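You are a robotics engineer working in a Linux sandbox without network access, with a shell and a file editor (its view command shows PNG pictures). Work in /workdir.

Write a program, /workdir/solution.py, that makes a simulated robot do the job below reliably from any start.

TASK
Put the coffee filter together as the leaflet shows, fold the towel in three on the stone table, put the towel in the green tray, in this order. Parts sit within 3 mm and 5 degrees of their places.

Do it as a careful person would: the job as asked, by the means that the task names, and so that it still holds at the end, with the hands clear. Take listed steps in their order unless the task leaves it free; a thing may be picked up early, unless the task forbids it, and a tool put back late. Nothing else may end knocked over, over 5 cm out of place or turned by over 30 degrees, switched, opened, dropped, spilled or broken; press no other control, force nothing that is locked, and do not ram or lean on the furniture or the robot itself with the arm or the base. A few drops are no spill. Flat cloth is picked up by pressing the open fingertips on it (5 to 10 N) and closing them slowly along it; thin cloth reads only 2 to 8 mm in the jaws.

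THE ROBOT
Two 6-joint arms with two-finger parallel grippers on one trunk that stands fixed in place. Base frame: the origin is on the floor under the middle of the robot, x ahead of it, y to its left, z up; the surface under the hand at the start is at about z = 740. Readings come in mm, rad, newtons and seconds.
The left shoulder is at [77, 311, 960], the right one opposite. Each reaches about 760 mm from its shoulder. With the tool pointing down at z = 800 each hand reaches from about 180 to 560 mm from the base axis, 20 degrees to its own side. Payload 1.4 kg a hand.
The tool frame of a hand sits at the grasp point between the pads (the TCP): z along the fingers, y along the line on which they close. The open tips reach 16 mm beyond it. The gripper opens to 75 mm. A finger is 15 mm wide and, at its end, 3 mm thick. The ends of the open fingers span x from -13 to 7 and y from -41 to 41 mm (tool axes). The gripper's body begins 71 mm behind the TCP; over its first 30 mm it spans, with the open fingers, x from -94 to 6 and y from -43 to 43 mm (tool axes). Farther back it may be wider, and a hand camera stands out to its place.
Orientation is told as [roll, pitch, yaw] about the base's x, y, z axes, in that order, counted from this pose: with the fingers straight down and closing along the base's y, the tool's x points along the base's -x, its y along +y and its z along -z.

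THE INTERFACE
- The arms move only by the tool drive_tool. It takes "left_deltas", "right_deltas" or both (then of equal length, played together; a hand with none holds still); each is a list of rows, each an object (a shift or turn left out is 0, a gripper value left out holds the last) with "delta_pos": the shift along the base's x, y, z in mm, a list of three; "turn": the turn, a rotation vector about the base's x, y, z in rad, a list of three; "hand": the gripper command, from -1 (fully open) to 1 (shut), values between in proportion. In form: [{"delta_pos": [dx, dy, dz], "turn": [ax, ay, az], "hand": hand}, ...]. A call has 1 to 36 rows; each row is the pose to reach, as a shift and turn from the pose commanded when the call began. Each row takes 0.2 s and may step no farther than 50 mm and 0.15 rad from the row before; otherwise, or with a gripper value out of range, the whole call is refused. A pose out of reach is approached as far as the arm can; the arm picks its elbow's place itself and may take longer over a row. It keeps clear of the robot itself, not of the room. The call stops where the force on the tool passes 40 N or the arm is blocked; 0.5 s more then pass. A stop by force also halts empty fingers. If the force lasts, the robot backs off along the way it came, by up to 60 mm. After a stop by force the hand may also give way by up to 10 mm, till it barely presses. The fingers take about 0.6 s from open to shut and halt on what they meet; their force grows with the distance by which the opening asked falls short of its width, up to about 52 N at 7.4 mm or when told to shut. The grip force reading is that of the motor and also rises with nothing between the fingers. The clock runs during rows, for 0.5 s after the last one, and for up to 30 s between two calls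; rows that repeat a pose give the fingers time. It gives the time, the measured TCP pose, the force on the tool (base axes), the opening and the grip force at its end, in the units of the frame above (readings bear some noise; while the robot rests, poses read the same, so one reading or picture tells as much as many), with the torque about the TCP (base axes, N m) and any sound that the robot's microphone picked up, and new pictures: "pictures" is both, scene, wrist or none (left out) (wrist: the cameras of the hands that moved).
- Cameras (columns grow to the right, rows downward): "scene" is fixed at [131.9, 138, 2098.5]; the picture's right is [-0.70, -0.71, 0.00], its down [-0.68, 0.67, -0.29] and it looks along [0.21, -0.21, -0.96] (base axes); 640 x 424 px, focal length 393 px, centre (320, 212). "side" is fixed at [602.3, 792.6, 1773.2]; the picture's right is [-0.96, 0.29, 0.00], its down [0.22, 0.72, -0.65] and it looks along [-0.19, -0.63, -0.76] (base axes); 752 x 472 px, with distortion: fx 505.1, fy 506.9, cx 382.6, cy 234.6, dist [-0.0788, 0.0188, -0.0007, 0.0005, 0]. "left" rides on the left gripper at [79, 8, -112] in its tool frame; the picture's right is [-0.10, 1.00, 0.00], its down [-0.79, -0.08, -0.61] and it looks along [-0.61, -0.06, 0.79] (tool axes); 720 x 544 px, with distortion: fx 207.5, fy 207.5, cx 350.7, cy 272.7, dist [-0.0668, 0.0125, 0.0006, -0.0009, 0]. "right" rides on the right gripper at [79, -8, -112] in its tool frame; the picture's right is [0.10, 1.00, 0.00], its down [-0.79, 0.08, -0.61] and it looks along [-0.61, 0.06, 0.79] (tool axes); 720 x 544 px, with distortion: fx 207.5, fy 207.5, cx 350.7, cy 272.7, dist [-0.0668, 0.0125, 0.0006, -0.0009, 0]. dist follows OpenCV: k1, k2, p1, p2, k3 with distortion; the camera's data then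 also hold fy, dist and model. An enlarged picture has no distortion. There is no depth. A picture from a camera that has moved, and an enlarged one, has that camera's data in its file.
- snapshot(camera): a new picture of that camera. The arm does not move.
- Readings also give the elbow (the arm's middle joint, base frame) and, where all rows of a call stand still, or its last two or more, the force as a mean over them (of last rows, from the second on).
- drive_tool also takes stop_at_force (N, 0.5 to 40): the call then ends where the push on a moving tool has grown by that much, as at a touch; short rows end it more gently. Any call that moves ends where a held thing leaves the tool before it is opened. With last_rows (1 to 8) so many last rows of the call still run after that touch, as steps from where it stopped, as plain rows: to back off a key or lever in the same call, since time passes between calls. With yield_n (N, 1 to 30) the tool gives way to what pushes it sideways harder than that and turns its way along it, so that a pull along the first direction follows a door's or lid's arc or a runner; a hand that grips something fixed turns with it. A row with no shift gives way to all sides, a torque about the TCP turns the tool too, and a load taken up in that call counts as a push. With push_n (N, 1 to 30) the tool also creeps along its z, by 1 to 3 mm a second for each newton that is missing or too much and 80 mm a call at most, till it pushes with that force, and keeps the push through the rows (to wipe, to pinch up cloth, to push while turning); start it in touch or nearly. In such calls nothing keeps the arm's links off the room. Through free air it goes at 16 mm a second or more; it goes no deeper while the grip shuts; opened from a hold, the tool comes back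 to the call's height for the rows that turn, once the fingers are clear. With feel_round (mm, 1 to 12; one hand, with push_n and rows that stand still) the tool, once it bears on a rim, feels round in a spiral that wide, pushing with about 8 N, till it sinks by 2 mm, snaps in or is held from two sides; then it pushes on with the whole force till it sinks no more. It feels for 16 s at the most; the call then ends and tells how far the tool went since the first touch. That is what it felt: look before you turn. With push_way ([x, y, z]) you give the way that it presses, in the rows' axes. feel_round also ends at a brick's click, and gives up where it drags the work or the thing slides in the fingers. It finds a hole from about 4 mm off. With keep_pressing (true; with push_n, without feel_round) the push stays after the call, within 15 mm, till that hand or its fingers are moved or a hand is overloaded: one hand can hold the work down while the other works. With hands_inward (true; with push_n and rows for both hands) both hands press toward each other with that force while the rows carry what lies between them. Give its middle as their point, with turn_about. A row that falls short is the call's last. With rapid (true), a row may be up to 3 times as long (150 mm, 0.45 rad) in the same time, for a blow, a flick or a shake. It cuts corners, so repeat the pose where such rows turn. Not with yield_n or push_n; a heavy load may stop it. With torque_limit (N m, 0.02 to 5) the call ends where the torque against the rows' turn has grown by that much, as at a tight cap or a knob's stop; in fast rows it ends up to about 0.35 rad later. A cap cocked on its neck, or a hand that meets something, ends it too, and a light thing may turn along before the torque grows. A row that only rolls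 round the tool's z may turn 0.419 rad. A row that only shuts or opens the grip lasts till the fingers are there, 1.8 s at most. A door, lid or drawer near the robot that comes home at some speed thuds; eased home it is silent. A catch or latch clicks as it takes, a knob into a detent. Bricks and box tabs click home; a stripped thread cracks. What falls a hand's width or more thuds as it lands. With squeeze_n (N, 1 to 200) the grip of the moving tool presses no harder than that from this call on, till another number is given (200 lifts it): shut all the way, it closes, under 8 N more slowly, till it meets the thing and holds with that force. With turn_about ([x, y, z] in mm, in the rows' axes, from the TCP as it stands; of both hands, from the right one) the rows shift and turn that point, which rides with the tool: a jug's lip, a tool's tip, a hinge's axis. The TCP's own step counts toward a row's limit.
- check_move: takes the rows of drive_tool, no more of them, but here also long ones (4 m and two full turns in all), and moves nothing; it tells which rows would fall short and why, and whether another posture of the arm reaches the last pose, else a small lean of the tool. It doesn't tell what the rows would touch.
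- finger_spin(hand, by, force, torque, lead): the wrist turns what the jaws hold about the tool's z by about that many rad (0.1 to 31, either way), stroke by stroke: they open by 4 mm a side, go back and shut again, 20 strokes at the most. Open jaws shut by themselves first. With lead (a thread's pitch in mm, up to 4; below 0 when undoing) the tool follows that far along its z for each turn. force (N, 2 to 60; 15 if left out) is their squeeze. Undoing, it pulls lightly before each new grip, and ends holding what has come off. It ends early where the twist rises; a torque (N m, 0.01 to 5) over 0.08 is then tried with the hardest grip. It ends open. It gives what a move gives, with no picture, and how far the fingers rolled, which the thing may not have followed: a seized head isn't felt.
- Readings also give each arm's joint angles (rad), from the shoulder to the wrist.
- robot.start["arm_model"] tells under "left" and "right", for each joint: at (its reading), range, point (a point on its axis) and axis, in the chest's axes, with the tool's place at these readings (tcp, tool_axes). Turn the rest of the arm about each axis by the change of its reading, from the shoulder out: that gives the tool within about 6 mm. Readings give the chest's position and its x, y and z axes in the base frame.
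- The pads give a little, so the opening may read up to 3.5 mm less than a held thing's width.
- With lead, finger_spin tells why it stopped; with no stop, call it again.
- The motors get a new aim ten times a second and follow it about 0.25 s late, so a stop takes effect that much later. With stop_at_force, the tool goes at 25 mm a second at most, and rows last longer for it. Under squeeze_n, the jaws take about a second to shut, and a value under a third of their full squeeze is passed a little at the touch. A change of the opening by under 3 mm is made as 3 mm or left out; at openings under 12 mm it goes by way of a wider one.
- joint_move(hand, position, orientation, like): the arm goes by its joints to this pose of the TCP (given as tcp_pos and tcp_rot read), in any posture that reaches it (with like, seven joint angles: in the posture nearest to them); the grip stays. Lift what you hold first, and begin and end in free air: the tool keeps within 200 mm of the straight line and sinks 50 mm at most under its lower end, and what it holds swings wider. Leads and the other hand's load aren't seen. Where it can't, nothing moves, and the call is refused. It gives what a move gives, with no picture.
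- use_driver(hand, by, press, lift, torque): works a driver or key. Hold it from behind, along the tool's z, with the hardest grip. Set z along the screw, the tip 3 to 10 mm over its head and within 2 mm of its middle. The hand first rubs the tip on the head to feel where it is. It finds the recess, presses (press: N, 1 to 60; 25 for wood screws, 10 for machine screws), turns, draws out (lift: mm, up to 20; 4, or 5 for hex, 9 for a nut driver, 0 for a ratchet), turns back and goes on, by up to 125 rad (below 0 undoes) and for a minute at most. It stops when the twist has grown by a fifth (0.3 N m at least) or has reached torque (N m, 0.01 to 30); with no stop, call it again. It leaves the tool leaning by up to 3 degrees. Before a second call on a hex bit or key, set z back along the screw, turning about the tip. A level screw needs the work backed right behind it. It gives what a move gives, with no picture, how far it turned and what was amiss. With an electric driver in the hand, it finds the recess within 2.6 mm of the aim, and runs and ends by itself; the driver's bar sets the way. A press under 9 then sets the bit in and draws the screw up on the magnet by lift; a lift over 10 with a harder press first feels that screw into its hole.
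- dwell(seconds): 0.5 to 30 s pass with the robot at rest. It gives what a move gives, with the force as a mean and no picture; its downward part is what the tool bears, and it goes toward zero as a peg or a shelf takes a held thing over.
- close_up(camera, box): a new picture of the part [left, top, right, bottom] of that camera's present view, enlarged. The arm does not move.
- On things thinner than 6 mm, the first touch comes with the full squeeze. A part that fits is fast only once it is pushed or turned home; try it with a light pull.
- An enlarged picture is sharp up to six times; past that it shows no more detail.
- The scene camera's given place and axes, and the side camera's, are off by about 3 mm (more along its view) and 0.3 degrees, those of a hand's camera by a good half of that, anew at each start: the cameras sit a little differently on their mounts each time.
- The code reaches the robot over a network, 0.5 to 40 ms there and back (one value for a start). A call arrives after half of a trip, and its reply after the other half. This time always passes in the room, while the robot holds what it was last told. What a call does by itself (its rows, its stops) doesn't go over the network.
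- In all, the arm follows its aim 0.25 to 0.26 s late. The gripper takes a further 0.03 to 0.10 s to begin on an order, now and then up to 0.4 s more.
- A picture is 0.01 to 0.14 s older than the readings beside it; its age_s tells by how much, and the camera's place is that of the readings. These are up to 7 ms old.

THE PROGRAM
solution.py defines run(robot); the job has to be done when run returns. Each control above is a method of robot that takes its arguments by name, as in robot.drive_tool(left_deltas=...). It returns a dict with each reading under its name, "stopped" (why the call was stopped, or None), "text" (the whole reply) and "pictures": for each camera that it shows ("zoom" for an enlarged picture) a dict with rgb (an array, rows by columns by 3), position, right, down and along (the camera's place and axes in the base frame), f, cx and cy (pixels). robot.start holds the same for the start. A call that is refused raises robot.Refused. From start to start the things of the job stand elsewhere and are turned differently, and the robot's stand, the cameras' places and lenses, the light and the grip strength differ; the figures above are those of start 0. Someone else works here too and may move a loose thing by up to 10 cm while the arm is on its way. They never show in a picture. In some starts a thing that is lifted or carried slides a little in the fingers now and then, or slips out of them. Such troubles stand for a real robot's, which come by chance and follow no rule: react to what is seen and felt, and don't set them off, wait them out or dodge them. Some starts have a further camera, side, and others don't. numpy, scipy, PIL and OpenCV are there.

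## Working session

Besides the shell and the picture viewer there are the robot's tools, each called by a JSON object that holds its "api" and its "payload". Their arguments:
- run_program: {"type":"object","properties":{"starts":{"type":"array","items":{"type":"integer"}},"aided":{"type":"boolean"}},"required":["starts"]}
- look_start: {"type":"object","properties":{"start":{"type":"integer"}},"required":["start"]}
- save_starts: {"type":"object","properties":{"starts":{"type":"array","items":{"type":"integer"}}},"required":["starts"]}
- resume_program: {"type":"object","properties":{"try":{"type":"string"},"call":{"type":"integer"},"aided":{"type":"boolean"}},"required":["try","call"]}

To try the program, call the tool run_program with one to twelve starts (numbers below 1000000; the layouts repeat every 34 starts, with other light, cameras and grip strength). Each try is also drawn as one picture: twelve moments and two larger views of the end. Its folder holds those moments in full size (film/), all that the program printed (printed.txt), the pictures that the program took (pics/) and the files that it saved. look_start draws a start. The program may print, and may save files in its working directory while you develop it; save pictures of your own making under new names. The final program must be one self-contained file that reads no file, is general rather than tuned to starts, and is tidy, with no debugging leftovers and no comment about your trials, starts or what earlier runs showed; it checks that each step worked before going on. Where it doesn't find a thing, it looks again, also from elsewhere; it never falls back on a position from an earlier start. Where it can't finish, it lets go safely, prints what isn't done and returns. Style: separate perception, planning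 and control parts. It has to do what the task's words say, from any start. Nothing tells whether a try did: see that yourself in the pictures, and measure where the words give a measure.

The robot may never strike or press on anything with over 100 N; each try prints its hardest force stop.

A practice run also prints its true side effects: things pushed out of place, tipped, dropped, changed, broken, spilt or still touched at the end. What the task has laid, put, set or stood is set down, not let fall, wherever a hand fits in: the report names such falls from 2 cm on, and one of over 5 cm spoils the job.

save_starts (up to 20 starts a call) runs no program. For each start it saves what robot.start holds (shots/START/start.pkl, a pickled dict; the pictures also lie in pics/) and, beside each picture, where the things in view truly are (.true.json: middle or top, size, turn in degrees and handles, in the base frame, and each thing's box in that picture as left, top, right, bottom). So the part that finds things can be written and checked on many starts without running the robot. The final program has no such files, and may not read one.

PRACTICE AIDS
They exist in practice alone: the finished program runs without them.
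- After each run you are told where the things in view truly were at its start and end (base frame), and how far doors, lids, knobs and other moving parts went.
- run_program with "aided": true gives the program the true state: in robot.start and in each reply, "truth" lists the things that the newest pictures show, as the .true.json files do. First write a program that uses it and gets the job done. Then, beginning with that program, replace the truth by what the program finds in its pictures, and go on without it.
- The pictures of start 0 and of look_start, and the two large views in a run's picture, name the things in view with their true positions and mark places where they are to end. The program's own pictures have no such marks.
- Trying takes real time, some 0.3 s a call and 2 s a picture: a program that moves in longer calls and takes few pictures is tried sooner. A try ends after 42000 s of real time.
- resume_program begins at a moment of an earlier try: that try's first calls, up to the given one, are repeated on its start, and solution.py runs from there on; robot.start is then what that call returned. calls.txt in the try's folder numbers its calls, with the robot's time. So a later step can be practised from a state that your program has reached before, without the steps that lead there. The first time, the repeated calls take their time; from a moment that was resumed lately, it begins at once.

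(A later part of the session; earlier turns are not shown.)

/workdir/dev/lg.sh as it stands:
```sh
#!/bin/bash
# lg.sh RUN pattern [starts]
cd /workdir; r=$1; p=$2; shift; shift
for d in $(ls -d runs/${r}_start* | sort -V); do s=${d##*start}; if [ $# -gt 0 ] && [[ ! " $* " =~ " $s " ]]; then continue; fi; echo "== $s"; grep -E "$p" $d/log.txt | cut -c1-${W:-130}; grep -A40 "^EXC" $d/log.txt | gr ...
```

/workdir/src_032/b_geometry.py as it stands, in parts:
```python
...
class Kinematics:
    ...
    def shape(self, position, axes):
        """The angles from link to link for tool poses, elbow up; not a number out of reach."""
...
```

```bash
cd /workdir; W=200 ./dev/lg.sh 038 'PACKET|STIFF|PINCH.*w44|EXC' 2>&1 | tail -80
```

```text
== 37
== 38
STIFF {'left': 8.4}
PACKET #481 t586 flaw 7 true [8 5 3 6] hems 285 281 289 x 131 out 440 at [-68 382] z 15
STIFF {'right': 10.2}
PINCH #485 right tip V- b55 w44 op 2.8 tilt 0.28 err [2.7 5.6 2.5]
EXC Traceback (most recent call last):
run>run>run>run>from_table>dev_sv>survey>dev_look>TypeError: can't multiply sequence by non-int of type 'numpy.bool'>
== 40
STIFF {'left': 10.9}
STIFF {'left': 12.1}
PACKET #426 t536 flaw 89 true [ 3 21  6 13] hems 258 270 301 x 135 out 351 at [-41 292] z 5
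STIFF {'right': 12.9}
STIFF {'left': 14.4}
PACKET #508 t674 flaw 12 true [ 7 20 11 17] hems 271 271 289 x 129 out 378 at [-42 320] z 29
STIFF {'right': 11.7}
PINCH #512 right tip V- b55 w44 op 5.1 tilt 0.28 err [7.8 5.6 6.2]
EXC Traceback (most recent call last):
run>run>run>run>from_table>dev_sv>survey>dev_look>TypeError: can't multiply sequence by non-int of type 'numpy.bool'>
== 42
STIFF {'right': 8.5}
PACKET #361 t442 flaw 8 true [3 6 6 3] hems 285 274 288 x 130 out 353 at [  1 296] z 20
STIFF {'right': 13.3}
PINCH #365 right tip V- b55 w44 op 6.2 tilt 0.27 err [6.  3.4 6.6]
EXC Traceback (most recent call last):
run>run>run>run>from_table>dev_sv>survey>dev_look>TypeError: can't multiply sequence by non-int of type 'numpy.bool'>
== 45
STIFF {'left': 14.4, 'right': 13.7}
PACKET #445 t492 flaw 12 true [12  5  7  6] hems 264 285 288 x 135 out 442 at [  7 382] z 16
STIFF {'right': 8.2}
PINCH #449 right tip V- b55 w44 op 6.0 tilt 0.28 err [4.9 7.7 6.5]
EXC Traceback (most recent call last):
run>run>run>run>from_table>dev_sv>survey>dev_look>TypeError: can't multiply sequence by non-int of type 'numpy.bool'>
== 47
STIFF {'left': 9.6}
STIFF {'right': 12.2}
PACKET #535 t722 flaw 16 true [11 16 13  3] hems 259 283 291 x 131 out 384 at [-162  324] z 23
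STIFF {'right': 8.6}
PINCH #539 right tip V- b55 w44 op 5.2 tilt 0.27 err [5.4 6.  3.8]
EXC Traceback (most recent call last):
run>run>run>run>from_table>dev_sv>survey>dev_look>TypeError: can't multiply sequence by non-int of type 'numpy.bool'>
== 49
STIFF {'right': 11.9}
STIFF {'right': 12.2}
STIFF {'right': 14.8}
PACKET #413 t559 flaw 12 true [ 8 15  9  1] hems 261 281 287 x 132 out 367 at [-75 308] z 23
STIFF {'right': 9.9}
PINCH #417 right tip V- b55 w44 op 7.8 tilt 0.26 err [ 7.3  3.1 -0.7]
EXC Traceback (most recent call last):
run>run>run>run>from_table>dev_sv>survey>dev_look>TypeError: can't multiply sequence by non-int of type 'numpy.bool'>
== 52
PACKET #340 t385 flaw 7 true [ 3  2 18 13] hems 279 248 291 x 130 out 326 at [-61 270] z 4
STIFF {'right': 10.4}
PINCH #344 right tip V- b55 w44 op 2.9 tilt 0.28 err [2.4 7.6 7. ]
EXC Traceback (most recent call last):
run>run>run>run>from_table>dev_sv>survey>dev_look>TypeError: can't multiply sequence by non-int of type 'numpy.bool'>
== 61
STIFF {'left': 12.5}
STIFF {'right': 9.6}
PACKET #458 t568 flaw 24 true [12 31 18  6] hems 247 280 286 x 129 out 287 at [-15 236] z 22
STIFF {'right': 9.3}
PINCH #462 right tip V- b55 w44 op 7.7 tilt 0.21 err [2.1 9.6 5.1]
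EXC Traceback (most recent call last):
run>run>run>run>from_table>dev_sv>survey>dev_look>TypeError: can't multiply sequence by non-int of type 'numpy.bool'>
== 70
STIFF {'right': 11.5}
STIFF {'left': 15.1}
STIFF {'left': 13.3}
STIFF {'right': 10.1}
STIFF {'right': 13.3}
EXC Traceback (most recent call last):
run>run>run>run>dev_g>    if J.rig.robot.t>DEV.get('limit',1e9)+60: raise SystemError('time')>SystemError: time>
== 73
STIFF {'left': 13.6}
STIFF {'right': 13.1}
PACKET #531 t640 flaw 6 true [ 7 13  2 15] hems 268 271 283 x 131 out 433 at [ 47 379] z 18
STIFF {'right': 3.7}
PINCH #535 right tip V- b55 w44 op 3.2 tilt 0.26 err [1.5 0.7 2.5]
EXC Traceback (most recent call last):
run>run>run>run>from_table>dev_sv>survey>dev_look>TypeError: can't multiply sequence by non-int of type 'numpy.bool'>
```

```bash
cd /workdir; ls runs/038_start35 runs/038_start35/film; cat dev/lg.sh dev/tops.sh dev/pick.py dev/mont.py dev/res.sh dev/e22.py
```

```text
runs/038_start35:
cal.pkl
calls.txt
ck_cal.pkl
ck_f_376.pkl
ck_f_388.pkl
ck_filter.pkl
film
film.png
hang_257.pkl
hang_271.pkl
hang_300.pkl
k_183.pkl
log.txt
look_250.pkl
look_264.pkl
look_276.pkl
look_290.pkl
look_295.pkl
look_305.pkl
look_321.pkl
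look_326.pkl
look_346.pkl
look_357.pkl
look_367.pkl
look_379.pkl
p_053.jpg
p_056.jpg
p_059.jpg
p_062.jpg
p_066.jpg
p_081.jpg
p_090.jpg
p_094.jpg
p_105.jpg
p_111.jpg
p_116.jpg
p_125.jpg
p_130.jpg
p_134.jpg
p_145.jpg
p_151.jpg
p_156.jpg
p_159.jpg
p_175.jpg
p_180.jpg
p_187.jpg
p_203.jpg
p_209.jpg
p_218.jpg
p_225.jpg
p_228.jpg
p_239.jpg
p_244.jpg
pics
printed.txt
solution.py
top_250.png
top_264.png
top_276.png
top_290.png
top_295.png
top_305.png
top_321.png
top_326.png
top_346.png
top_357.png
top_367.png
top_379.png

runs/038_start35/film:
00_0s.png
01_30s.png
02_57s.png
03_91s.png
04_129s.png
05_161s.png
06_223s.png
07_268s.png
08_358s.png
09_448s.png
10_464s.png
11_501s.png
#!/bin/bash
# lg.sh RUN pattern [starts]
cd /workdir; r=$1; p=$2; shift; shift
for d in $(ls -d runs/${r}_start* | sort -V); do s=${d##*start}; if [ $# -gt 0 ] && [[ ! " $* " =~ " $s " ]]; then continue; fi; echo "== $s"; grep -E "$p" $d/log.txt | cut -c1-${W:-130}; grep -A40 "^EXC" $d/log.txt | grep -E '^  File|Failure|Error' | sed 's/.*, in //' | tr '\n' '>' | cut -c1-220; done
#!/bin/bash
# tops.sh RUN cols width : one row of top views per start
cd /workdir; python3 - "$@" <<'P'
import sys,glob,cv2,numpy as np
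run,cols,W=sys.argv[1],int(sys.argv[2]),int(sys.argv[3]); rows=[]; sel=sys.argv[4:]
for d in sorted(glob.glob(f'runs/{run}_start*')):
    if sel and d.split('start')[1] not in sel: continue
    ims=[cv2.resize(cv2.imread(f),(W,W),interpolation=cv2.INTER_AREA) for f in sorted(glob.glob(d+'/top_*.png'))]
    if not ims: continue
    ims+=[ims[0]*0]*(-len(ims)%cols); rows+=[np.hstack(ims[i:i+cols]) for i in range(0,len(ims),cols)]
cv2.imwrite('dev/m.png',np.vstack(rows))
P
import sys,cv2,numpy as np,glob
run,cols,W=sys.argv[1],int(sys.argv[2]),int(sys.argv[3]); ims=[]
for a in sys.argv[4:]:
    s,ns=a.split(':')
    for f in (sorted(glob.glob(f'/workdir/runs/{run}_start{s}/top_*.png')) if ns=='*' else [f'/workdir/runs/{run}_start{s}/top_%03d.png'%int(n) for n in ns.split(',')]): ims.append(cv2.resize(cv2.imread(f),(W,W),interpolation=cv2.INTER_AREA))
ims+=[ims[0]*0]*(-len(ims)%cols); cv2.imwrite('/workdir/dev/m.png',np.vstack([np.hstack(ims[i:i+cols]) for i in range(0,len(ims),cols)]))
#!/usr/bin/env python3
# mont.py cols width files...  -> /workdir/dev/m.png
import sys,cv2,numpy as np,os
cols=int(sys.argv[1]); W=int(sys.argv[2]); ims=[]
for f in sys.argv[3:]:
    im=cv2.imread(f)
    if im is None: print('missing',f); continue
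    im=cv2.resize(im,(W,int(im.shape[0]*W/im.shape[1])),interpolation=cv2.INTER_AREA)
    lab=os.path.basename(f)[:-4]
    if 'runs/' in os.path.abspath(f): lab=os.path.abspath(f).split('runs/')[1].split('/')[0].split('_start')[1]+':'+lab
    cv2.putText(im,lab,(4,14),0,0.45,(0,255,255),1)
    ims.append(im)
rows=[]
for i in range(0,len(ims),cols):
    r=ims[i:i+cols]; H=max(a.shape[0] for a in r)
    r=[np.pad(a,((0,H-a.shape[0]),(0,0),(0,0))) for a in r]
    r=np.hstack(r); rows.append(np.pad(r,((0,0),(0,W*cols-r.shape[1]),(0,0))))
cv2.imwrite('/workdir/dev/m.png',np.vstack(rows))
#!/bin/bash
# usage: res.sh FROM TO -> RESULT lines and montage of w_*.png + last top
cd /workdir; F=""; for n in $(seq $1 $2); do for d in runs/$(printf %03d $n)_*; do echo "== $d"; grep -E 'RESULT|EXC|Error|Failure' $d/log.txt | cut -c1-220; F="$F $(ls $d/w_*.png) $(ls $d/top_*.png | tail -1)"; done; done
python3 - $F <<'P'
import sys,cv2,numpy as np,itertools
rows=[np.hstack([cv2.resize(im,(int(im.shape[1]*240/im.shape[0]),240),interpolation=cv2.INTER_AREA) for im in map(cv2.imread,g)]) for k,g in itertools.groupby(sys.argv[1:],key=lambda f:f.split('/')[1])]
W=max(r.shape[1] for r in rows); cv2.imwrite('/workdir/dev/m.png',np.vstack([np.pad(r,((0,0),(0,W-r.shape[1]),(0,0))) for r in rows]))
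P
def wake(robot,run,name):
    J=restore(robot,run,name); rig=J.rig
    for a in rig.arms.values(): a.read(robot.start); a.aim=a.pose; a.unsure=True
    rig.still=False; DEV['J']=J; return J
CK={22:372,24:397,25:412,28:458,29:515,30:349,33:429,34:336,41:430}
def variant():
    f='/workdir/dev/var_%d.txt'%start_no(); L=open(f).read().strip().split('\n'); open(f,'w').write('\n'.join(L[1:])+'\n'); print('VARIANT',L[0]); return eval('dict(%s)'%L[0])
def in_tray(J):
    C=tcorners(J); t=J.bench.slab('tray'); return np.c_[t.local(C),C[:,2]-740].astype(int).tolist()
def run(robot):
    J=wake(robot,'032','f_%d'%CK[start_no()]); V=variant(); B=J.bench; H=J.hands; rig=J.rig
    cloth=J.survey(); side,p,way=J.planner.tray_way(cloth.box()); e=p.edge
    jaws=left_of(heading(p.yaw)); outer=np.sign(e.outward@jaws); bite=V['bite']
    p.width=8+bite; p.roll=-V['roll']*outer; p.sweep=-outer*jaws*p.width/2*V['sweep']; p.xy=e.point-outer*jaws*(bite-8)/2
    H.pinch({side:p}); shot(B,H,side,'shut',50); sshot(B,H.tip(side),70,str(V))
    H.carry({side:way[:2]},25.); rig.picture('scene'); C=tcorners(J); print('RESULT',V,'op',rig.arms[side].opening,'dist',np.linalg.norm(C-H.tip(side),axis=1).astype(int)); sshot(B,H.tip(side)-[0,0,140],200,'hang')
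    H.carry({side:way[2:3]},25.); print('RESULT tilt',np.degrees(Rotation.from_matrix(rig.arms[side].pose[1]*[-1,1,-1]).as_euler('xyz'))); sshot(B,H.tip(side)-[0,0,140],200,'over'); rig.picture('scene'); print('RESULT over',in_tray(J),B.slab('tray').local(H.tip(side)))
    H.carry({side:way[3:]},25.); sshot(B,at(B.slab('tray').middle,780),200,'laid'); H.let_go([side],p.width)
    J.folded=False; c=J.survey(); b=c.box(); print('RESULT end',in_tray(J),'%d x %d fill %.2f'%(b.length,b.width,c.area/b.length/b.width))
```

```bash
cd /workdir; python3 - <<'P'
import cv2,glob,numpy as np
ims=[]
for s in (35,38,40,42,45,47,49,52,61,73):
    fs=sorted(glob.glob(f'runs/038_start{s}/pics/*zoom*.png')+glob.glob(f'runs/038_start{s}/pics/*zoom*.jpg'))
    print(s,fs[-1] if fs else None)
    im=cv2.imread(fs[-1]); print(im.shape)
    h,w=im.shape[:2]
    im=cv2.resize(im,(480,int(h*480/w)),interpolation=cv2.INTER_AREA); cv2.putText(im,str(s),(4,20),0,.7,(0,255,255),2); ims.append(cv2.resize(im,(480,318)))
ims+=[ims[0]*0]*2
cv2.imwrite('dev/m.png',np.vstack([np.hstack(ims[i:i+4]) for i in (0,4,8)]))
P
```

```text
35 runs/038_start35/pics/433_zoom.png
(424, 640, 3)
38 runs/038_start38/pics/541_zoom.png
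(424, 640, 3)
40 runs/038_start40/pics/564_zoom.png
(424, 640, 3)
42 runs/038_start42/pics/414_zoom.png
(424, 640, 3)
45 runs/038_start45/pics/502_zoom.png
(424, 640, 3)
47 runs/038_start47/pics/594_zoom.png
(424, 640, 3)
49 runs/038_start49/pics/468_zoom.png
(424, 640, 3)
52 runs/038_start52/pics/392_zoom.png
(424, 640, 3)
61 runs/038_start61/pics/515_zoom.png
(424, 640, 3)
73 runs/038_start73/pics/589_zoom.png
(424, 640, 3)
```

View /workdir/dev/m.png

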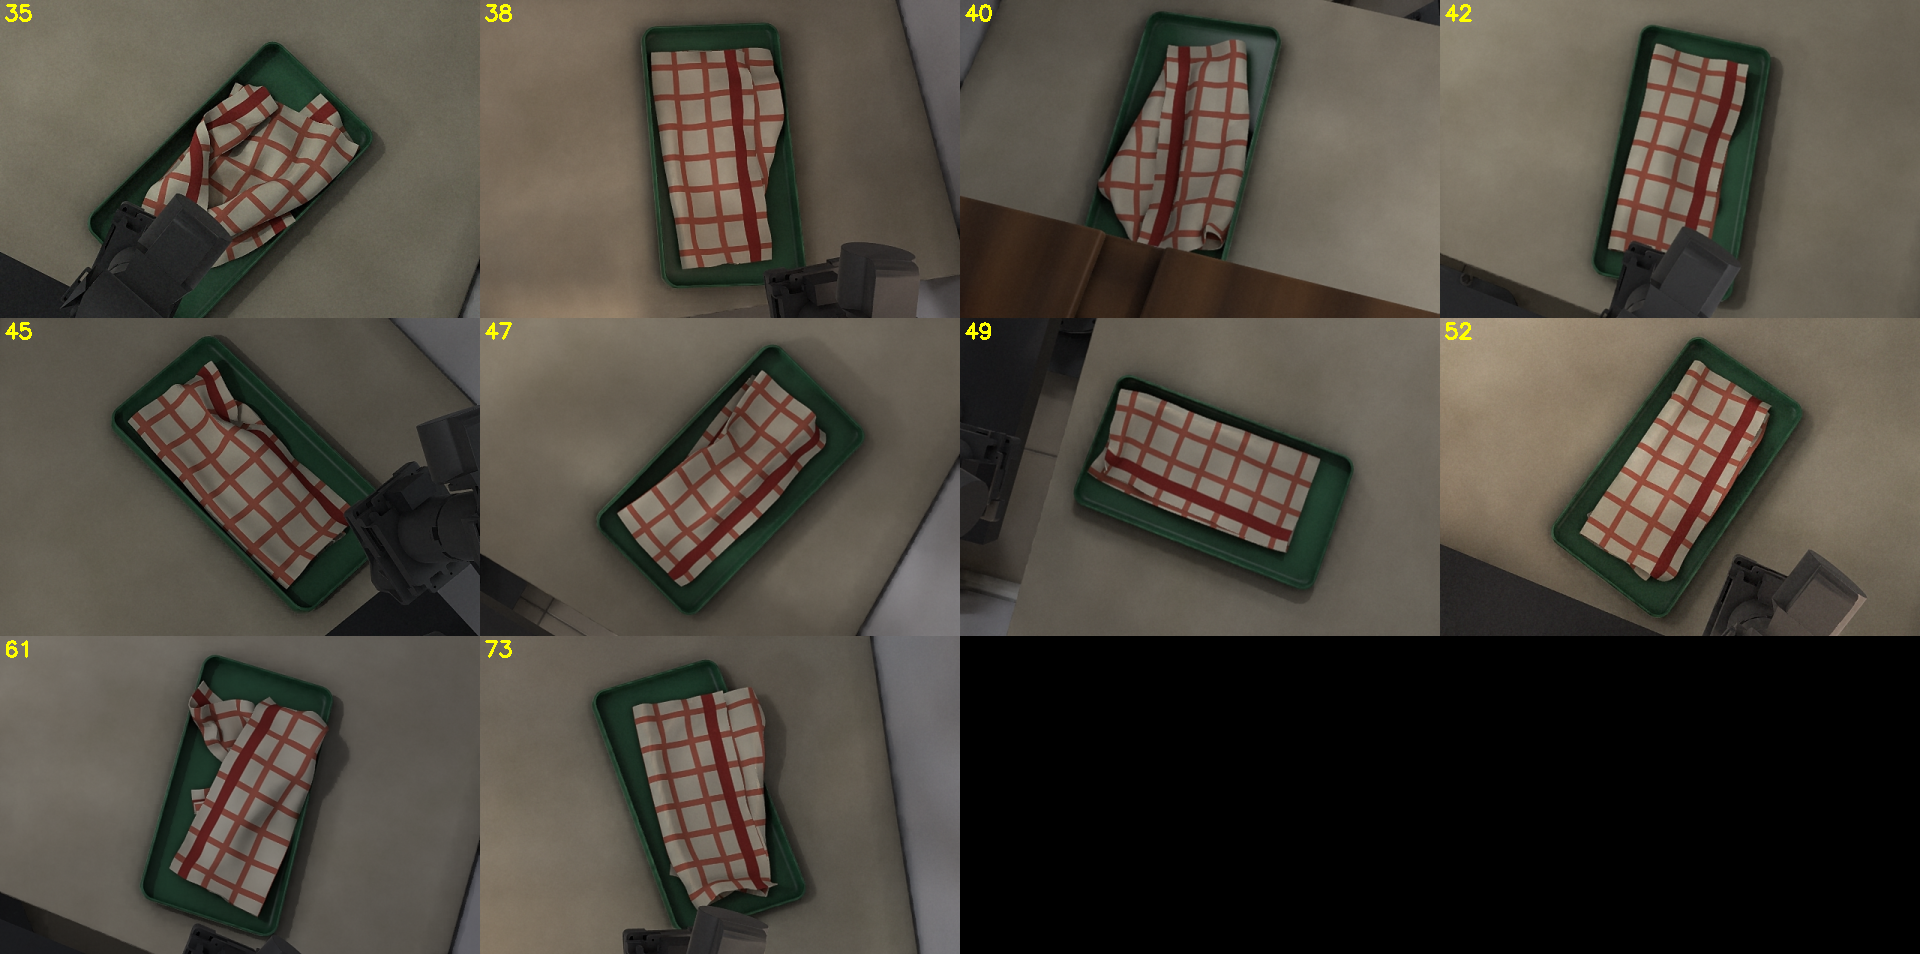

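```bash
cd /workdir; tail -14 runs/038_start42/calls.txt | cut -c1-250; cat dev/harness.py dev/cl1.py; ls runs | tail -22; for n in 033 034 035 036 037; do grep -hE 'RESULT' runs/${n}_*/log.txt | cut -c1-200; done
```

```text
361 443.7 s close_up
362 447.5 s drive_tool
363 448.3 s drive_tool
364 453.2 s drive_tool
365 454.3 s drive_tool
366 460.3 s drive_tool
367 466.1 s drive_tool
368 468.0 s drive_tool
369 470.8 s drive_tool
370 474.1 s drive_tool
371 474.9 s drive_tool
372 475.9 s dwell
373 475.9 s snapshot
374 476.8 s close_up


# ---- development harness
import os, sys, time, pickle
np.set_printoptions(precision=1,suppress=True,linewidth=170)
def start_no(): return int(os.getcwd().split('_start')[1].split('_')[0])
def _register():
    import types
    m=types.ModuleType(__name__); m.__dict__.update(globals()); sys.modules[__name__]=m
class Spy:
    def __init__(s,robot):
        _register(); Spy.me=s
        s.r=robot; s.start=robot.start; s.Refused=robot.Refused; s.n=0; s.t0=time.time(); s.t=0
        s.truth={t['name']:t for t in robot.start.get('truth',[])}
        sys.stdout=open('log.txt','w',buffering=1)
    def __getattr__(s,name):
        if name.startswith('__'): raise AttributeError(name)
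        def call(**kw):
            r=getattr(s.r,name)(**kw); s.n+=1; s.last=r; s.t=r.get('time_s',s.t)
            for t in r.get('truth',[]): s.truth[t['name']]=t
            notes=[l for l in r.get('text','').split('\n') if not l.startswith(('time_s','left_','right_','chest','left joints allow','right joints allow','taken','every row')) and 'of its own' not in l and l.strip()]
            if name=='drive_tool':
                print('#%d t=%.0f/%.0f'%(s.n,s.t,time.time()-s.t0),*['%s[%d] %s F%s op %s'%(h[0],len(kw[h+'_deltas']),r[h+'_tcp_pos'],r[h+'_contact_force'],r[h+'_opening']) for h in SIDES if h+'_deltas' in kw],{k:v for k,v in kw.items() if 'deltas' not in k} or '',*[n[:220] for n in notes])
            elif notes and name!='dwell': print('#%d'%s.n,name,*[n[:220] for n in notes])
            return r
        return call
def checkpoint(obj,rig,name):
    spy=rig.robot; rig.stand({'left':[None]}); rig.robot=None
    pickle.dump((obj,spy.n,spy.truth),open('ck_%s.pkl'%name,'wb')); rig.robot=spy; print('CHECKPOINT',name,spy.n)
def restore(robot,run,name):
    _register()
    obj,n,truth=pickle.load(open('/workdir/runs/%s_start%d/ck_%s.pkl'%(run,start_no(),name),'rb'))
    spy=Spy(robot); spy.n=n; spy.truth=truth; obj.rig.robot=spy; return obj
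def side_view(spy,P,rad):
    if not hasattr(Spy,'sv'): Spy.sv=View(spy.start['pictures']['side'] if 'side' in spy.start.get('pictures',{}) else spy.snapshot(camera='side')['pictures']['side'])
    v=Spy.sv; u=v.project(np.array(P,float)); h=v.size*np.clip(2*rad*v.focal[0]/norm(v.position-P)/v.size[1],1/6,.95)/2; u=np.clip(u,h,v.size-h)
    spy.close_up(camera='side',box=[int(a) for a in np.r_[u-h,u+h]])
def shot(B,H,h,tag,rad=60):
    z=B.rig.close_up(h,around(H.tip(h),rad)); im=cv2.resize(z.rgb,(360,272),interpolation=cv2.INTER_AREA); cv2.putText(im,'%s %s %.1f'%(h[0],tag,B.rig.arms[h].opening),(3,260),0,.6,(255,255,0),1); cv2.imwrite('w_%03d.png'%B.rig.robot.n,im[...,::-1])
def sshot(B,P,rad,tag):
    B.rig.rest(); side_view(B.rig.robot,P,rad); im=cv2.resize(B.rig.robot.last['pictures']['zoom']['rgb'],(433,272),interpolation=cv2.INTER_AREA)[:,36:396].copy(); cv2.putText(im,tag,(3,260),0,.6,(255,255,0),1); cv2.imwrite('w_%03d.png'%B.rig.robot.n,im[...,::-1])
def far_pair(C):
    pair=max(((0,1),(2,3)),key=lambda p:C[p[0],0]+C[p[1],0]); i,j=sorted(pair,key=lambda i:-C[i,1]); return C[i,:2],C[j,:2]
def grab(B,H,spots,**kw):
    held=H.pinch(spots,**kw)
    for k in range(3):
        miss={h:spots[h] for h in spots if h not in held}
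        if not miss: break
        print('MISS',list(miss)); H.let_go(list(miss)); held+=H.pinch(miss,**kw)
    return held
032_start33
032_start34
032_start36
032_start39
032_start41
033_start28
034_start28
035_start28
036_start34
037_start41
038_start35
038_start37
038_start38
038_start40
038_start42
038_start45
038_start47
038_start49
038_start52
038_start61
038_start70
038_start73
RESULT {'bite': 34, 'roll': 0.18, 'sweep': 1} op 3.6 dist [280  47  62 255]
RESULT tilt [ 27.6  -5.8 -84.7]
RESULT over [[123, 77, 45], [130, 33, 306], [140, -79, 316], [181, -34, 58]] [145.6  -7. ]
RESULT end [[107, 80, 18], [-120, 46, 7], [-113, -77, 12], [146, -28, 20]] 287 x 139 fill 0.84
RESULT {'bite': 40, 'roll': 0.18, 'sweep': 0} op 3.4 dist [283  53  60 259]
RESULT tilt [ 27.4  -5.6 -84.6]
RESULT over [[137, 68, 35], [118, 20, 282], [134, -66, 308], [190, -21, 55]] [147.5  -3.5]
RESULT end [[151, 72, 5], [-120, 56, 17], [-114, -72, 12], [140, -29, 42]] 286 x 134 fill 0.87
RESULT {'bite': 34, 'roll': 0.3, 'sweep': 1} op 3.4 dist [286  53  59 258]
RESULT tilt [ 27.5  -5.6 -84.5]
RESULT over [[144, 72, 35], [123, 30, 284], [148, -71, 311], [184, -15, 56]] [148.6  -3.5]
RESULT end [[146, 79, 5], [-115, 48, 7], [-110, -71, 11], [146, -14, 30]] 288 x 134 fill 0.85
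RESULT {'bite': 34, 'roll': 0.18, 'sweep': 1} op 3.1 dist [293  68  53 266]
RESULT tilt [  0.1 -45.  -81.6]
RESULT over [[165, 10, 18], [124, 44, 273], [111, -23, 333], [101, -57, 56]] [151.4   0.9]
RESULT end [[151, 19, 7], [-90, 51, 5], [-131, -45, 6], [133, -39, 7]] 280 x 138 fill 0.86
RESULT {'bite': 34, 'roll': 0.18, 'sweep': 1} op 2.2 dist [261  13 137 302]
RESULT tilt [ 28.   -6.4 -85.7]
RESULT over [[169, -23, 43], [118, -44, 283], [160, -68, 172], [109, 30, 5]] [150.9  -2.7]
RESULT end [[125, -35, 5], [-122, -49, 5], [-78, -60, 5], [54, 13, 5]] 282 x 132 fill 0.88
```

```bash
cd /workdir; cat src/g_control.py src/f_plan.py
```

```text
# ======================================================================== control

class Arm:
    """One arm: its readings, its true pose and an estimate of the pose last commanded."""

    FRICTION = np.array([0.0015, 0.005, 0.003, 0.013, 0.011, 0.013])

    def __init__(self, side, start):
        self.side, self.sign = side, 1.0 if side == "left" else -1.0
        self.kinematics = Kinematics(start["arm_model"][side], start["chest position"], start["chest axes"])
        self.errors = ArmErrors(self.kinematics)
        self.lean, self.lead, self.unsure = np.zeros(6), np.zeros(6), True
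        self.read(start)
        self.aim = self.pose

    def read(self, reply):
        self.joints = np.array(reply[self.side + "_joint angles"], float)[Kinematics.JOINTS]
        self.read_pose = (np.array(reply[self.side + "_tcp_pos"], float), attitude(*reply[self.side + "_tcp_rot"]))
        self.opening = float(reply[self.side + "_opening"])
        self.force = np.array(reply[self.side + "_contact_force"], float)

    @property
    def angles(self):
        return self.joints + self.errors.shift(self.joints, self.lean)

    @property
    def pose(self):
        return self.kinematics.forward(self.angles)

    def reaches(self, position, axes, margin=0.08):
        """For each pose, whether all joints keep this margin to the ends of their ranges."""
        q = self.kinematics.inverse(position, axes) - self.errors.values[:6]
        low, high = self.kinematics.limits.T
        bent = q[..., 2] > self.kinematics.straight_elbow + 0.2 + 2.5 * margin
        return bent & np.all((q > low + margin) & (q < high - margin), axis=-1)

    def angles_for(self, position, axes):
        """The true joint angles for a pose, with the fingers leaning outward where only that reaches."""
        hinge = at(-left_of(heading(self.kinematics.bearing(position))), 0)
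        choices = Rotation.from_rotvec(np.arange(0.0, 1.0, 0.02)[:, None] * hinge).as_matrix() @ axes
        good = self.reaches(position, choices, 0.0)
        if not good.any():
            raise Failure(f"the {self.side} hand cannot reach {np.round(position).tolist()}")
        return self.kinematics.inverse(position, choices[good.argmax()])

    def reading_for(self, angles, lean):
        return angles - self.errors.shift(angles - self.errors.values[:6], lean)

    def least_tilt(self, point, yaw, own=np.zeros(3), margin=0.08):
        """The least outward tilt at which the tool's point own reaches each point; inf if none does."""
        tilts = np.arange(0.0, 1.55, 0.05)
        axes = attitude(0.0, -tilts, np.asarray(yaw)[..., None])
        good = self.reaches(np.asarray(point)[..., None, :] - axes @ own, axes, margin)
        return np.where(good.any(-1), tilts[good.argmax(-1)], np.inf)

    def commands(self, path, reversal):
        """Joint commands along a path, each led by the friction that the joint will meet."""
        q, lean, lead, plan = self.angles, self.lean, self.lead, []
        for position, axes, _ in path:
            goal = self.angles_for(position, axes)
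            new_lean = np.clip(lean + (goal - q) / (0.001 + 0.15 * self.FRICTION), -1, 1)
            lead = lead + reversal * (new_lean - lean) * self.FRICTION
            q, lean = goal, new_lean
            plan.append((self.reading_for(goal, lean) + lead, lean))
        return plan

    def arrived(self, command, lean, moved, plain):
        """Update the friction estimate after a call that ended at this command."""
        expected = lean * self.FRICTION
        surprise = command - self.joints - expected
        odd = not plain or np.any(abs(surprise) > 0.02 + self.FRICTION)
        self.lean = lean
        self.lead = expected if odd or self.unsure else expected + np.where(moved, 0.5, 1.0) * surprise
        self.unsure = odd


def line(start, position=None, axes=None, opening=None, step=40.0, count=None):
    """Waypoints (position, axes, opening) on the straight way from start."""
    position = start[0] if position is None else np.asarray(position, float)
    turn = np.zeros(3) if axes is None else rotvec(axes @ start[1].T)
    count = count or int(max(1, np.ceil(norm(position - start[0]) / step), np.ceil(norm(turn) / 0.12)))
    return [(start[0] + (position - start[0]) * i / count, rotation(turn * i / count) @ start[1], opening)
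            for i in range(1, count + 1)]


def through(start, poses, step=40.0):
    """Waypoints from start through poses given as (position, axes) or (position, axes, opening)."""
    path = []
    for pose in poses:
        path += line(path[-1] if path else start, *pose, step=step)
    return path


def grip_command(opening):
    return float(np.clip(1 - 2 * opening / FULL_OPENING, -1, 1))


class Rig:
    """The robot's arms and cameras, in true poses."""

    def __init__(self, robot):
        self.robot = robot
        self.arms = {side: Arm(side, robot.start) for side in SIDES}
        self.scene_error = np.zeros(6)
        self.lenses = {name: View(robot.start["pictures"][name]) for name in SIDES + ("scene",)}
        for side, arm in self.arms.items():
            position, axes = arm.read_pose
            self.lenses[side] = self.lenses[side].moved(axes.T, -axes.T @ position)
        self.stopped, self.cut_short, self.still = None, False, True

    def take(self, reply):
        for arm in self.arms.values():
            arm.read(reply)
        self.cut_short = bool(reply["stopped"]) or "stopped in row" in reply["text"]
        self.stopped, self.still = reply["stopped"], False

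    def rest(self):
        """Let the arms come to rest, so that a picture fits the readings."""
        if not self.still:
            self.take(self.robot.dwell(seconds=0.5))
            self.still = True

    @staticmethod
    def rows(arm, commands, openings):
        p0, r0 = arm.kinematics.forward(arm.joints + arm.lead)
        rows = []
        for command, opening in zip(commands, openings):
            position, axes = arm.kinematics.forward(command)
            rows.append({"delta_pos": (position - p0).tolist(), "turn": rotvec(axes @ r0.T).tolist()})
            if opening is not None:
                rows[-1]["hand"] = grip_command(opening)
        return rows

    def divided(self, plans):
        """Each arm's rows (command, lean, opening), with the steps that are too long divided."""
        plans = {side: [(self.arms[side].joints + self.arms[side].lead, None, None)] + plan
                 for side, plan in plans.items()}
        sizes = []
        for side, plan in plans.items():
            poses = [self.arms[side].kinematics.forward(entry[0]) for entry in plan]
            sizes.append([max(norm(p1 - p0) / 49, norm(rotvec(r1 @ r0.T)) / 0.147)
                          for (p0, r0), (p1, r1) in zip(poses, poses[1:])])
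        parts = [1 if size < 1 else int(np.ceil(1.2 * size)) for size in np.max(sizes, axis=0)]
        return {side: [(a[0] + (b[0] - a[0]) * (k + 1) / n, b[1], b[2])
                       for a, b, n in zip(plan, plan[1:], parts) for k in range(n)] for side, plan in plans.items()}

    def play(self, paths, reversal=1.0, **options):
        """Move the hands together along paths of equal length; tells whether they got to the ends."""
        plans = {side: [(*entry, point[2]) for entry, point in zip(self.arms[side].commands(path, reversal), path)]
                 for side, path in paths.items()}
        whole = True
        while whole and any(plans.values()):
            plans = self.divided(plans)
            count = max(map(len, plans.values()))
            size = int(np.ceil(count / np.ceil(count / 36)))
            whole = self.play_rows({side: plan[:size] for side, plan in plans.items()}, options)
            plans = {side: plan[size:] for side, plan in plans.items()}
        for side, path in paths.items():
            self.arms[side].aim = path[-1][:2] if whole else self.arms[side].pose
        return whole

    def play_rows(self, plans, options):
        before, whole = {side: self.arms[side].joints for side in plans}, True
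        self.drive({side: self.rows(self.arms[side], [row[0] for row in plan], [row[2] for row in plan])
                    for side, plan in plans.items()}, options)
        for side, plan in plans.items():
            arm = self.arms[side]
            short = self.cut_short or norm(arm.kinematics.forward(plan[-1][0])[0] - arm.read_pose[0]) > 25
            command, lean, _ = min(plan, key=lambda row: norm(row[0] - arm.joints)) if short else plan[-1]
            arm.arrived(command, lean, abs(arm.joints - before[side]) > 0.003, not short)
            whole &= not short
        return whole

    def drive(self, rows, options):
        try:
            self.take(self.robot.drive_tool(**{side + "_deltas": rows[side] for side in rows}, **options))
        except self.robot.Refused as refusal:
            raise Failure(f"a move was refused ({refusal})") from refusal

    def move(self, side, position=None, axes=None, opening=None, step=40.0, **options):
        return self.play({side: line(self.arms[side].aim, position, axes, opening, step)}, **options)

    def move_all(self, poses, step=40.0, **options):
        """Take several hands through their poses, in step with each other from pose to pose."""
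        paths = {side: [] for side in poses}
        for goals in zip(*poses.values()):
            starts = {side: paths[side][-1] if paths[side] else self.arms[side].aim for side in poses}
            count = max(len(line(starts[side], *goal, step=step)) for side, goal in zip(poses, goals))
            for side, goal in zip(poses, goals):
                paths[side] += line(starts[side], *goal, count=count)
        return self.play(paths, **options)

    def settle(self, poses, tolerance=1.5, tries=3):
        """Work off what friction has left between the hands and their poses."""
        for _ in range(tries):
            paths = {}
            for side, (position, axes) in poses.items():
                p, r = self.arms[side].pose
                if norm(p - position) > tolerance or norm(rotvec(r @ axes.T)) > 0.012 * tolerance:
                    self.arms[side].unsure = True
                    self.arms[side].lead = self.arms[side].lean * Arm.FRICTION
                    paths[side] = line((p, r), position, axes, step=15.0)
            if not paths:
                break
            self.play(paths, reversal=0.75)

    def shift(self, side, way, **options):
        """Move a hand by this much from where it truly is, without turning it."""
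        start = self.arms[side].pose
        return self.play({side: line(start, start[0] + way, step=10.0)}, **options)

    def nudge(self, side, own, goal, tolerance, tries=4):
        """Bring the tool's point own to the goal with the three stiff joints alone."""
        arm = self.arms[side]
        for attempt in range(tries):
            self.rest()
            position, axes, points, hinges = arm.kinematics.chain(arm.angles)
            point = position + axes @ own
            if norm((goal - point) * [1, 1, 0.6]) < tolerance:
                break
            step = np.linalg.solve(np.cross(hinges[:3], point - points[:3]).T, goal - point)
            self.play({side: [(*arm.kinematics.forward(arm.angles + np.r_[step, 0, 0, 0]), None)]},
                      reversal=0.7 if attempt == 0 else 0.35)

    def stand(self, openings, shifts=None, **options):
        """Work the fingers through these openings (None holds), with no step of the arms but these small shifts."""
        rows = {side: [{} if w is None else {"hand": grip_command(w)} for w in widths]
                for side, widths in openings.items()}
        for side in shifts or ():
            for row, shift in zip(rows[side], shifts[side]):
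                row["delta_pos"] = shift.tolist()
        self.drive(rows, options)
        if "push_n" in options:
            for side in openings:
                arm = self.arms[side]
                arm.aim, arm.unsure = arm.pose, True

    def is_clear(self, paths):
        """Whether the robot itself finds these paths free and in reach."""
        rows = {}
        for side, path in paths.items():
            arm = self.arms[side]
            commands = [command for command, _ in arm.commands(path[::-1][::1 + len(path) // 36][::-1], 0.0)]
            rows[side + "_deltas"] = self.rows(arm, commands, [None] * len(commands))
        try:
            return "short" not in self.robot.check_move(**rows)["text"]
        except self.robot.Refused:
            return False

    def true_view(self, camera, view):
        if camera == "scene":
            return correct_scene(view, self.scene_error)
        arm = self.arms[camera]
        return arm.errors.correct(view, arm.joints, arm.lean)

    def lens(self, camera):
        """A camera as it now truly stands, without a new picture."""
        if camera == "scene":
            return self.true_view(camera, self.lenses[camera])
        position, axes = self.arms[camera].read_pose
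        return self.true_view(camera, self.lenses[camera].moved(axes, position))

    def raw_picture(self, camera):
        self.rest()
        return View(self.robot.snapshot(camera=camera)["pictures"][camera])

    def picture(self, camera):
        return self.true_view(camera, self.raw_picture(camera))

    def close_up(self, camera, points):
        """An enlarged picture that holds these points, as far as the camera sees them."""
        self.rest()
        lens = self.lens(camera)
        pixels = np.clip(lens.project(points), 0, lens.size)
        low, high = pixels.min(0), pixels.max(0)
        half = lens.size * np.clip(np.max((high - low) / lens.size), 1 / 6, 0.95) / 2
        middle = np.clip((low + high) / 2, half, lens.size - half)
        box = [int(round(v)) for v in np.r_[middle - half, middle + half]]
        return self.true_view(camera, View(self.robot.close_up(camera=camera, box=box)["pictures"]["zoom"]))


def around(point, radius):
    """Points that bound a ball."""
    return np.asarray(point, float) + radius * np.r_[np.eye(3), -np.eye(3)]


# ======================================================================== planning: ways for the hands

CAMERA = np.array([79.0, 0.0, -112.0])
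HAND_BALLS = np.array([(-3, 0, 5), (-25, 0, -30), (-42, 0, -114), CAMERA, (-44, 0, -150), (-44, 0, -200),
                       (-44, 0, -240)], float)
BALL_RADII = np.array([30, 35, 65, 28, 42, 45, 45, 40, 40, 40, 40, 42], float)
TRAVEL_Z = 935.0


def arm_balls(arm, position, axes):
    """The middles of the balls that cover the hand, its camera and the forearm."""
    hand = position[..., None, :] + np.swapaxes(axes @ HAND_BALLS.T, -1, -2)
    return np.concatenate([hand, arm.kinematics.forearm(position, axes)], axis=-2)


def arm_gap(arms, poses):
    """The least gap between the arms in these poses; an arm without poses stays where it is."""
    left, right = (arm_balls(arms[side], *poses.get(side, arms[side].aim)) for side in SIDES)
    gaps = np.linalg.norm(left[..., None, :] - right[..., None, :, :], axis=-1) - BALL_RADII - BALL_RADII[:, None]
    return np.nanmin(gaps)


def behind_arms(arms, eye, xy):
    """Which points on the table the arms hide from an eye."""
    rays = at(xy, TABLE_Z) - eye
    rays /= np.linalg.norm(rays, axis=-1, keepdims=True)
    hidden = np.zeros(rays.shape[:-1], bool)
    for arm in arms:
        for ball, radius in zip(arm_balls(arm, *arm.pose) - eye, BALL_RADII):
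            hidden |= rays @ ball > np.sqrt(ball @ ball - radius ** 2)
    return hidden


def outside(*excesses):
    """The distance from a box, given by how far a point lies beyond each of its faces."""
    excess = np.array(np.broadcast_arrays(*excesses))
    return np.linalg.norm(np.maximum(excess, 0), axis=0) + np.minimum(excess.max(axis=0), 0)


def table_frame(tray, board):
    """The part of the table that may be used. The tray and the board stand side by side along its front edge."""
    frame = Rect((tray.middle + board.middle) / 2, angle_of(board.middle - tray.middle) - np.pi / 2, 0, 0)
    return Rect(frame.point(65, 0), frame.angle, 500, norm(board.middle - tray.middle) + 500)


class Room:
    """The space on and over the table. Posts are what stands up from it: x, y, radius and top."""

    def __init__(self, table, tray, board, posts):
        self.table, self.tray, self.board, self.posts = table, tray, board, list(posts)

    def floor_space(self, xy):
        """How far points on the table are from its bounds and from all that stands on it."""
        return np.min([-self.table.distance(xy), self.tray.distance(xy), self.board.distance(xy),
                       self.post_space(xy)], axis=0)

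    def post_space(self, xy):
        return np.min([np.linalg.norm(xy[..., :2] - post[:2], axis=-1) - post[2] for post in self.posts], axis=0)

    def ball_space(self, arm, balls):
        """The least gap between an arm's balls and the table, leaflet, walls, own stand and posts."""
        x, y, z = np.moveaxis(balls, -1, 0)
        along, across = np.moveaxis(self.table.local(balls), -1, 0)
        gaps = [z - TABLE_Z + 1000 * (np.arange(len(BALL_RADII)) < 2), 470 - along, outside(265 - along, z - 1020),
                across + self.table.width / 2 + 15, outside(x - 150, abs(y) - 420, z - 850)]
        for px, py, radius, top in self.posts + [(*arm.kinematics.base, 62.0, 1000.0)]:
            gaps.append(outside(np.hypot(x - px, y - py) - radius, z - top))
        return np.min(np.min(gaps, axis=0) - BALL_RADII, axis=-1)


def stance(xy, z, yaw, roll=0.0):
    """Where the fingertips are, and how the hand is turned and rolled; its tilt is left to the planner."""
    return np.array([xy[0], xy[1], z, yaw, roll], float)


class Route:
    """Tool poses that take the fingertips of one or both hands, in step, through their stances.

    lack is the most by which a pose falls short of room or reach. With an endless step only the
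    stances themselves are judged.
    """

    TILTS = np.arange(-0.5, 1.31, 0.05)
    MARGIN = 14.0

    def __init__(self, room, arms, ways, step=45.0, best_tilt=0.1):
        self.room, self.arms, self.best_tilt = room, arms, best_tilt
        rows, first_tilts = {}, {}
        for side in ways:
            position, axes = arms[side].aim
            roll, pitch, yaw = Rotation.from_matrix(axes * [-1, 1, -1]).as_euler("xyz")
            rows[side], first_tilts[side] = [np.r_[position + axes @ FINGERTIP, yaw, roll]], -pitch
        for goals, size in zip(zip(*ways.values()), np.broadcast_to(step, len(next(iter(ways.values()))))):
            moves = [goal - rows[side][-1] for side, goal in zip(ways, goals)]
            count = int(np.ceil(max(max(norm(move[:3]) / size, 375 * norm(move[3:]) / size, 0.5) for move in moves)))
            for side, move in zip(ways, moves):
                rows[side] += [rows[side][-1] + move * (i + 1) / count for i in range(count)]
        self.poses, self.tilts, self.lack = {}, {}, 0.0
        for side in ways:
            self.choose_tilts(side, np.array(rows[side][1:]), first_tilts[side], 1000 / np.max(step))
        self.arm_gap = arm_gap(arms, self.poses)
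        self.lack = max(self.lack, min(self.MARGIN + 3, arm_gap(arms, {}) - 3) - self.arm_gap)

    def choose_tilts(self, side, stances, first, stiffness):
        """The smoothest outward tilts near the best one with which the arm reaches the stances and keeps clear."""
        arm = self.arms[side]
        axes = attitude(stances[:, 4:], -self.TILTS, stances[:, 3:4])
        positions = stances[:, None, :3] - axes @ FINGERTIP
        lack = np.nan_to_num(np.maximum(self.MARGIN - self.room.ball_space(arm, arm_balls(arm, positions, axes)), 0))
        lack += 3.0 * ~arm.reaches(positions, axes) + 100.0 * ~arm.reaches(positions, axes, 0.0)
        change = stiffness * (self.TILTS[:, None] - self.TILTS) ** 2
        total, links = stiffness * (self.TILTS - first) ** 2, []
        for cost in 10 * lack + abs(self.TILTS - self.best_tilt):
            links.append(np.argmin(total + change, axis=1))
            total = np.min(total + change, axis=1) + cost
        chosen = [int(total.argmin())]
        for link in links[:0:-1]:
            chosen.insert(0, link[chosen[0]])
        index = np.arange(len(stances)), np.array(chosen)
        self.poses[side], self.tilts[side] = (positions[index], axes[index]), self.TILTS[chosen]
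        self.lack = max(self.lack, float(lack[index].max()))

    def paths(self, openings=None):
        return {side: [(p, r, openings and openings[side]) for p, r in zip(*poses)]
                for side, poses in self.poses.items()}
```

```bash
cd /workdir; for s in 35 38 40 42 45 47 49 52 61 73; do echo "== $s"; grep -E '^#|PINCH|PACKET' runs/038_start$s/log.txt | tail -9 | grep -A6 -E '^PINCH' | grep -oE '^#[0-9]+|op [0-9.]+|slip[^.]*|left the[^.]*' | tr '\n' ' '; echo; done; grep -E '^#' runs/038_start42/log.txt | tail -10 | cut -c1-200; ls runs/038_start42/ | grep -v -E '^(p_|top_|look_|hang_)'; cat runs/038_start42/printed.txt | head
```

```text
== 35
op 5.1 #383 op 2.4 #384 op 2.4 #385 op 32.3 #386 op 32.3 #387 op 32.3 #388 op 45.3 
== 38
op 2.8 #486 op 2.6 #487 op 2.6 #488 op 31.6 #489 op 31.6 #490 op 31.6 #491 op 45.2 
== 40
op 5.1 #513 op 2.0 #514 op 2.0 #515 op 32.0 #516 op 32.0 #517 op 32.0 #518 op 44.9 
== 42
op 6.2 #366 op 3.0 #367 op 3.0 #368 op 32.0 #369 op 32.0 #370 op 32.0 #371 op 44.9 
== 45
op 6.0 #450 op 3.1 #451 op 2.9 #452 op 31.9 #453 op 31.9 #454 op 31.9 #455 op 45.1 
== 47
op 5.2 #540 op 3.1 #541 op 2.9 #542 op 32.0 #543 op 32.0 #544 op 32.0 #545 op 44.5 
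== 49
op 7.8 #418 op 7.0 #419 op 6.4 #420 op 31.6 #421 op 31.6 #422 op 31.6 #423 op 44.9 
== 52
op 2.9 #345 op 2.9 #346 op 2.9 #347 op 31.7 #348 op 31.7 #349 op 31.7 #350 op 45.4 
== 61
op 7.7 #463 op 2.2 #464 op 2.2 #465 op 32.0 #466 op 32.0 #467 op 32.0 #468 op 44.8 
== 73
op 3.2 #536 op 3.2 #537 op 3.2 #538 op 32.2 #539 op 32.2 #540 op 32.2 #541 op 44.9 
#362 t=448/1182 r[15] [369.8, -146.0, 761.6] F[-1.1, -0.5, 4.3] op 44.9 
#363 t=448/1183 r[1] [372.2, -147.6, 761.8] F[-4.8, 0.2, 3.4] op 44.9 
#364 t=453/1192 r[16] [382.0, -127.4, 758.7] F[0.9, -3.4, 11.0] op 13.3 {'push_n': 7.0, 'push_way': [0, 0, -1], 'squeeze_n': 15.0}
#365 t=454/1196 r[2] [382.2, -121.8, 761.6] F[-0.7, -2.4, 14.4] op 6.2 {'push_n': 7.0, 'push_way': [0, 0, -1], 'squeeze_n': 32.0}
#366 t=460/1214 r[27] [488.3, -218.6, 1059.4] F[-4.7, 1.1, -2.0] op 3.0 
#367 t=466/1232 r[26] [291.8, -321.1, 774.5] F[-0.5, 0.8, 5.6] op 3.0 
#368 t=468/1239 r[2] [293.5, -320.9, 775.0] F[0.1, 0.7, 0.3] op 32.0 
#369 t=471/1245 r[11] [304.9, -325.2, 949.8] F[0.3, 0.5, -0.7] op 32.0 
#370 t=474/1247 r[14] [177.6, -328.2, 1029.2] F[1.1, 0.6, -2.6] op 32.0 
#371 t=475/1247 l[1] [166.8, 324.4, 1032.6] F[1.0, -1.4, -0.4] op 44.9 
cal.pkl
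calls.txt
ck_cal.pkl
ck_f_358.pkl
ck_f_371.pkl
ck_filter.pkl
film
film.png
k_183.pkl
log.txt
pics
printed.txt
solution.py
```

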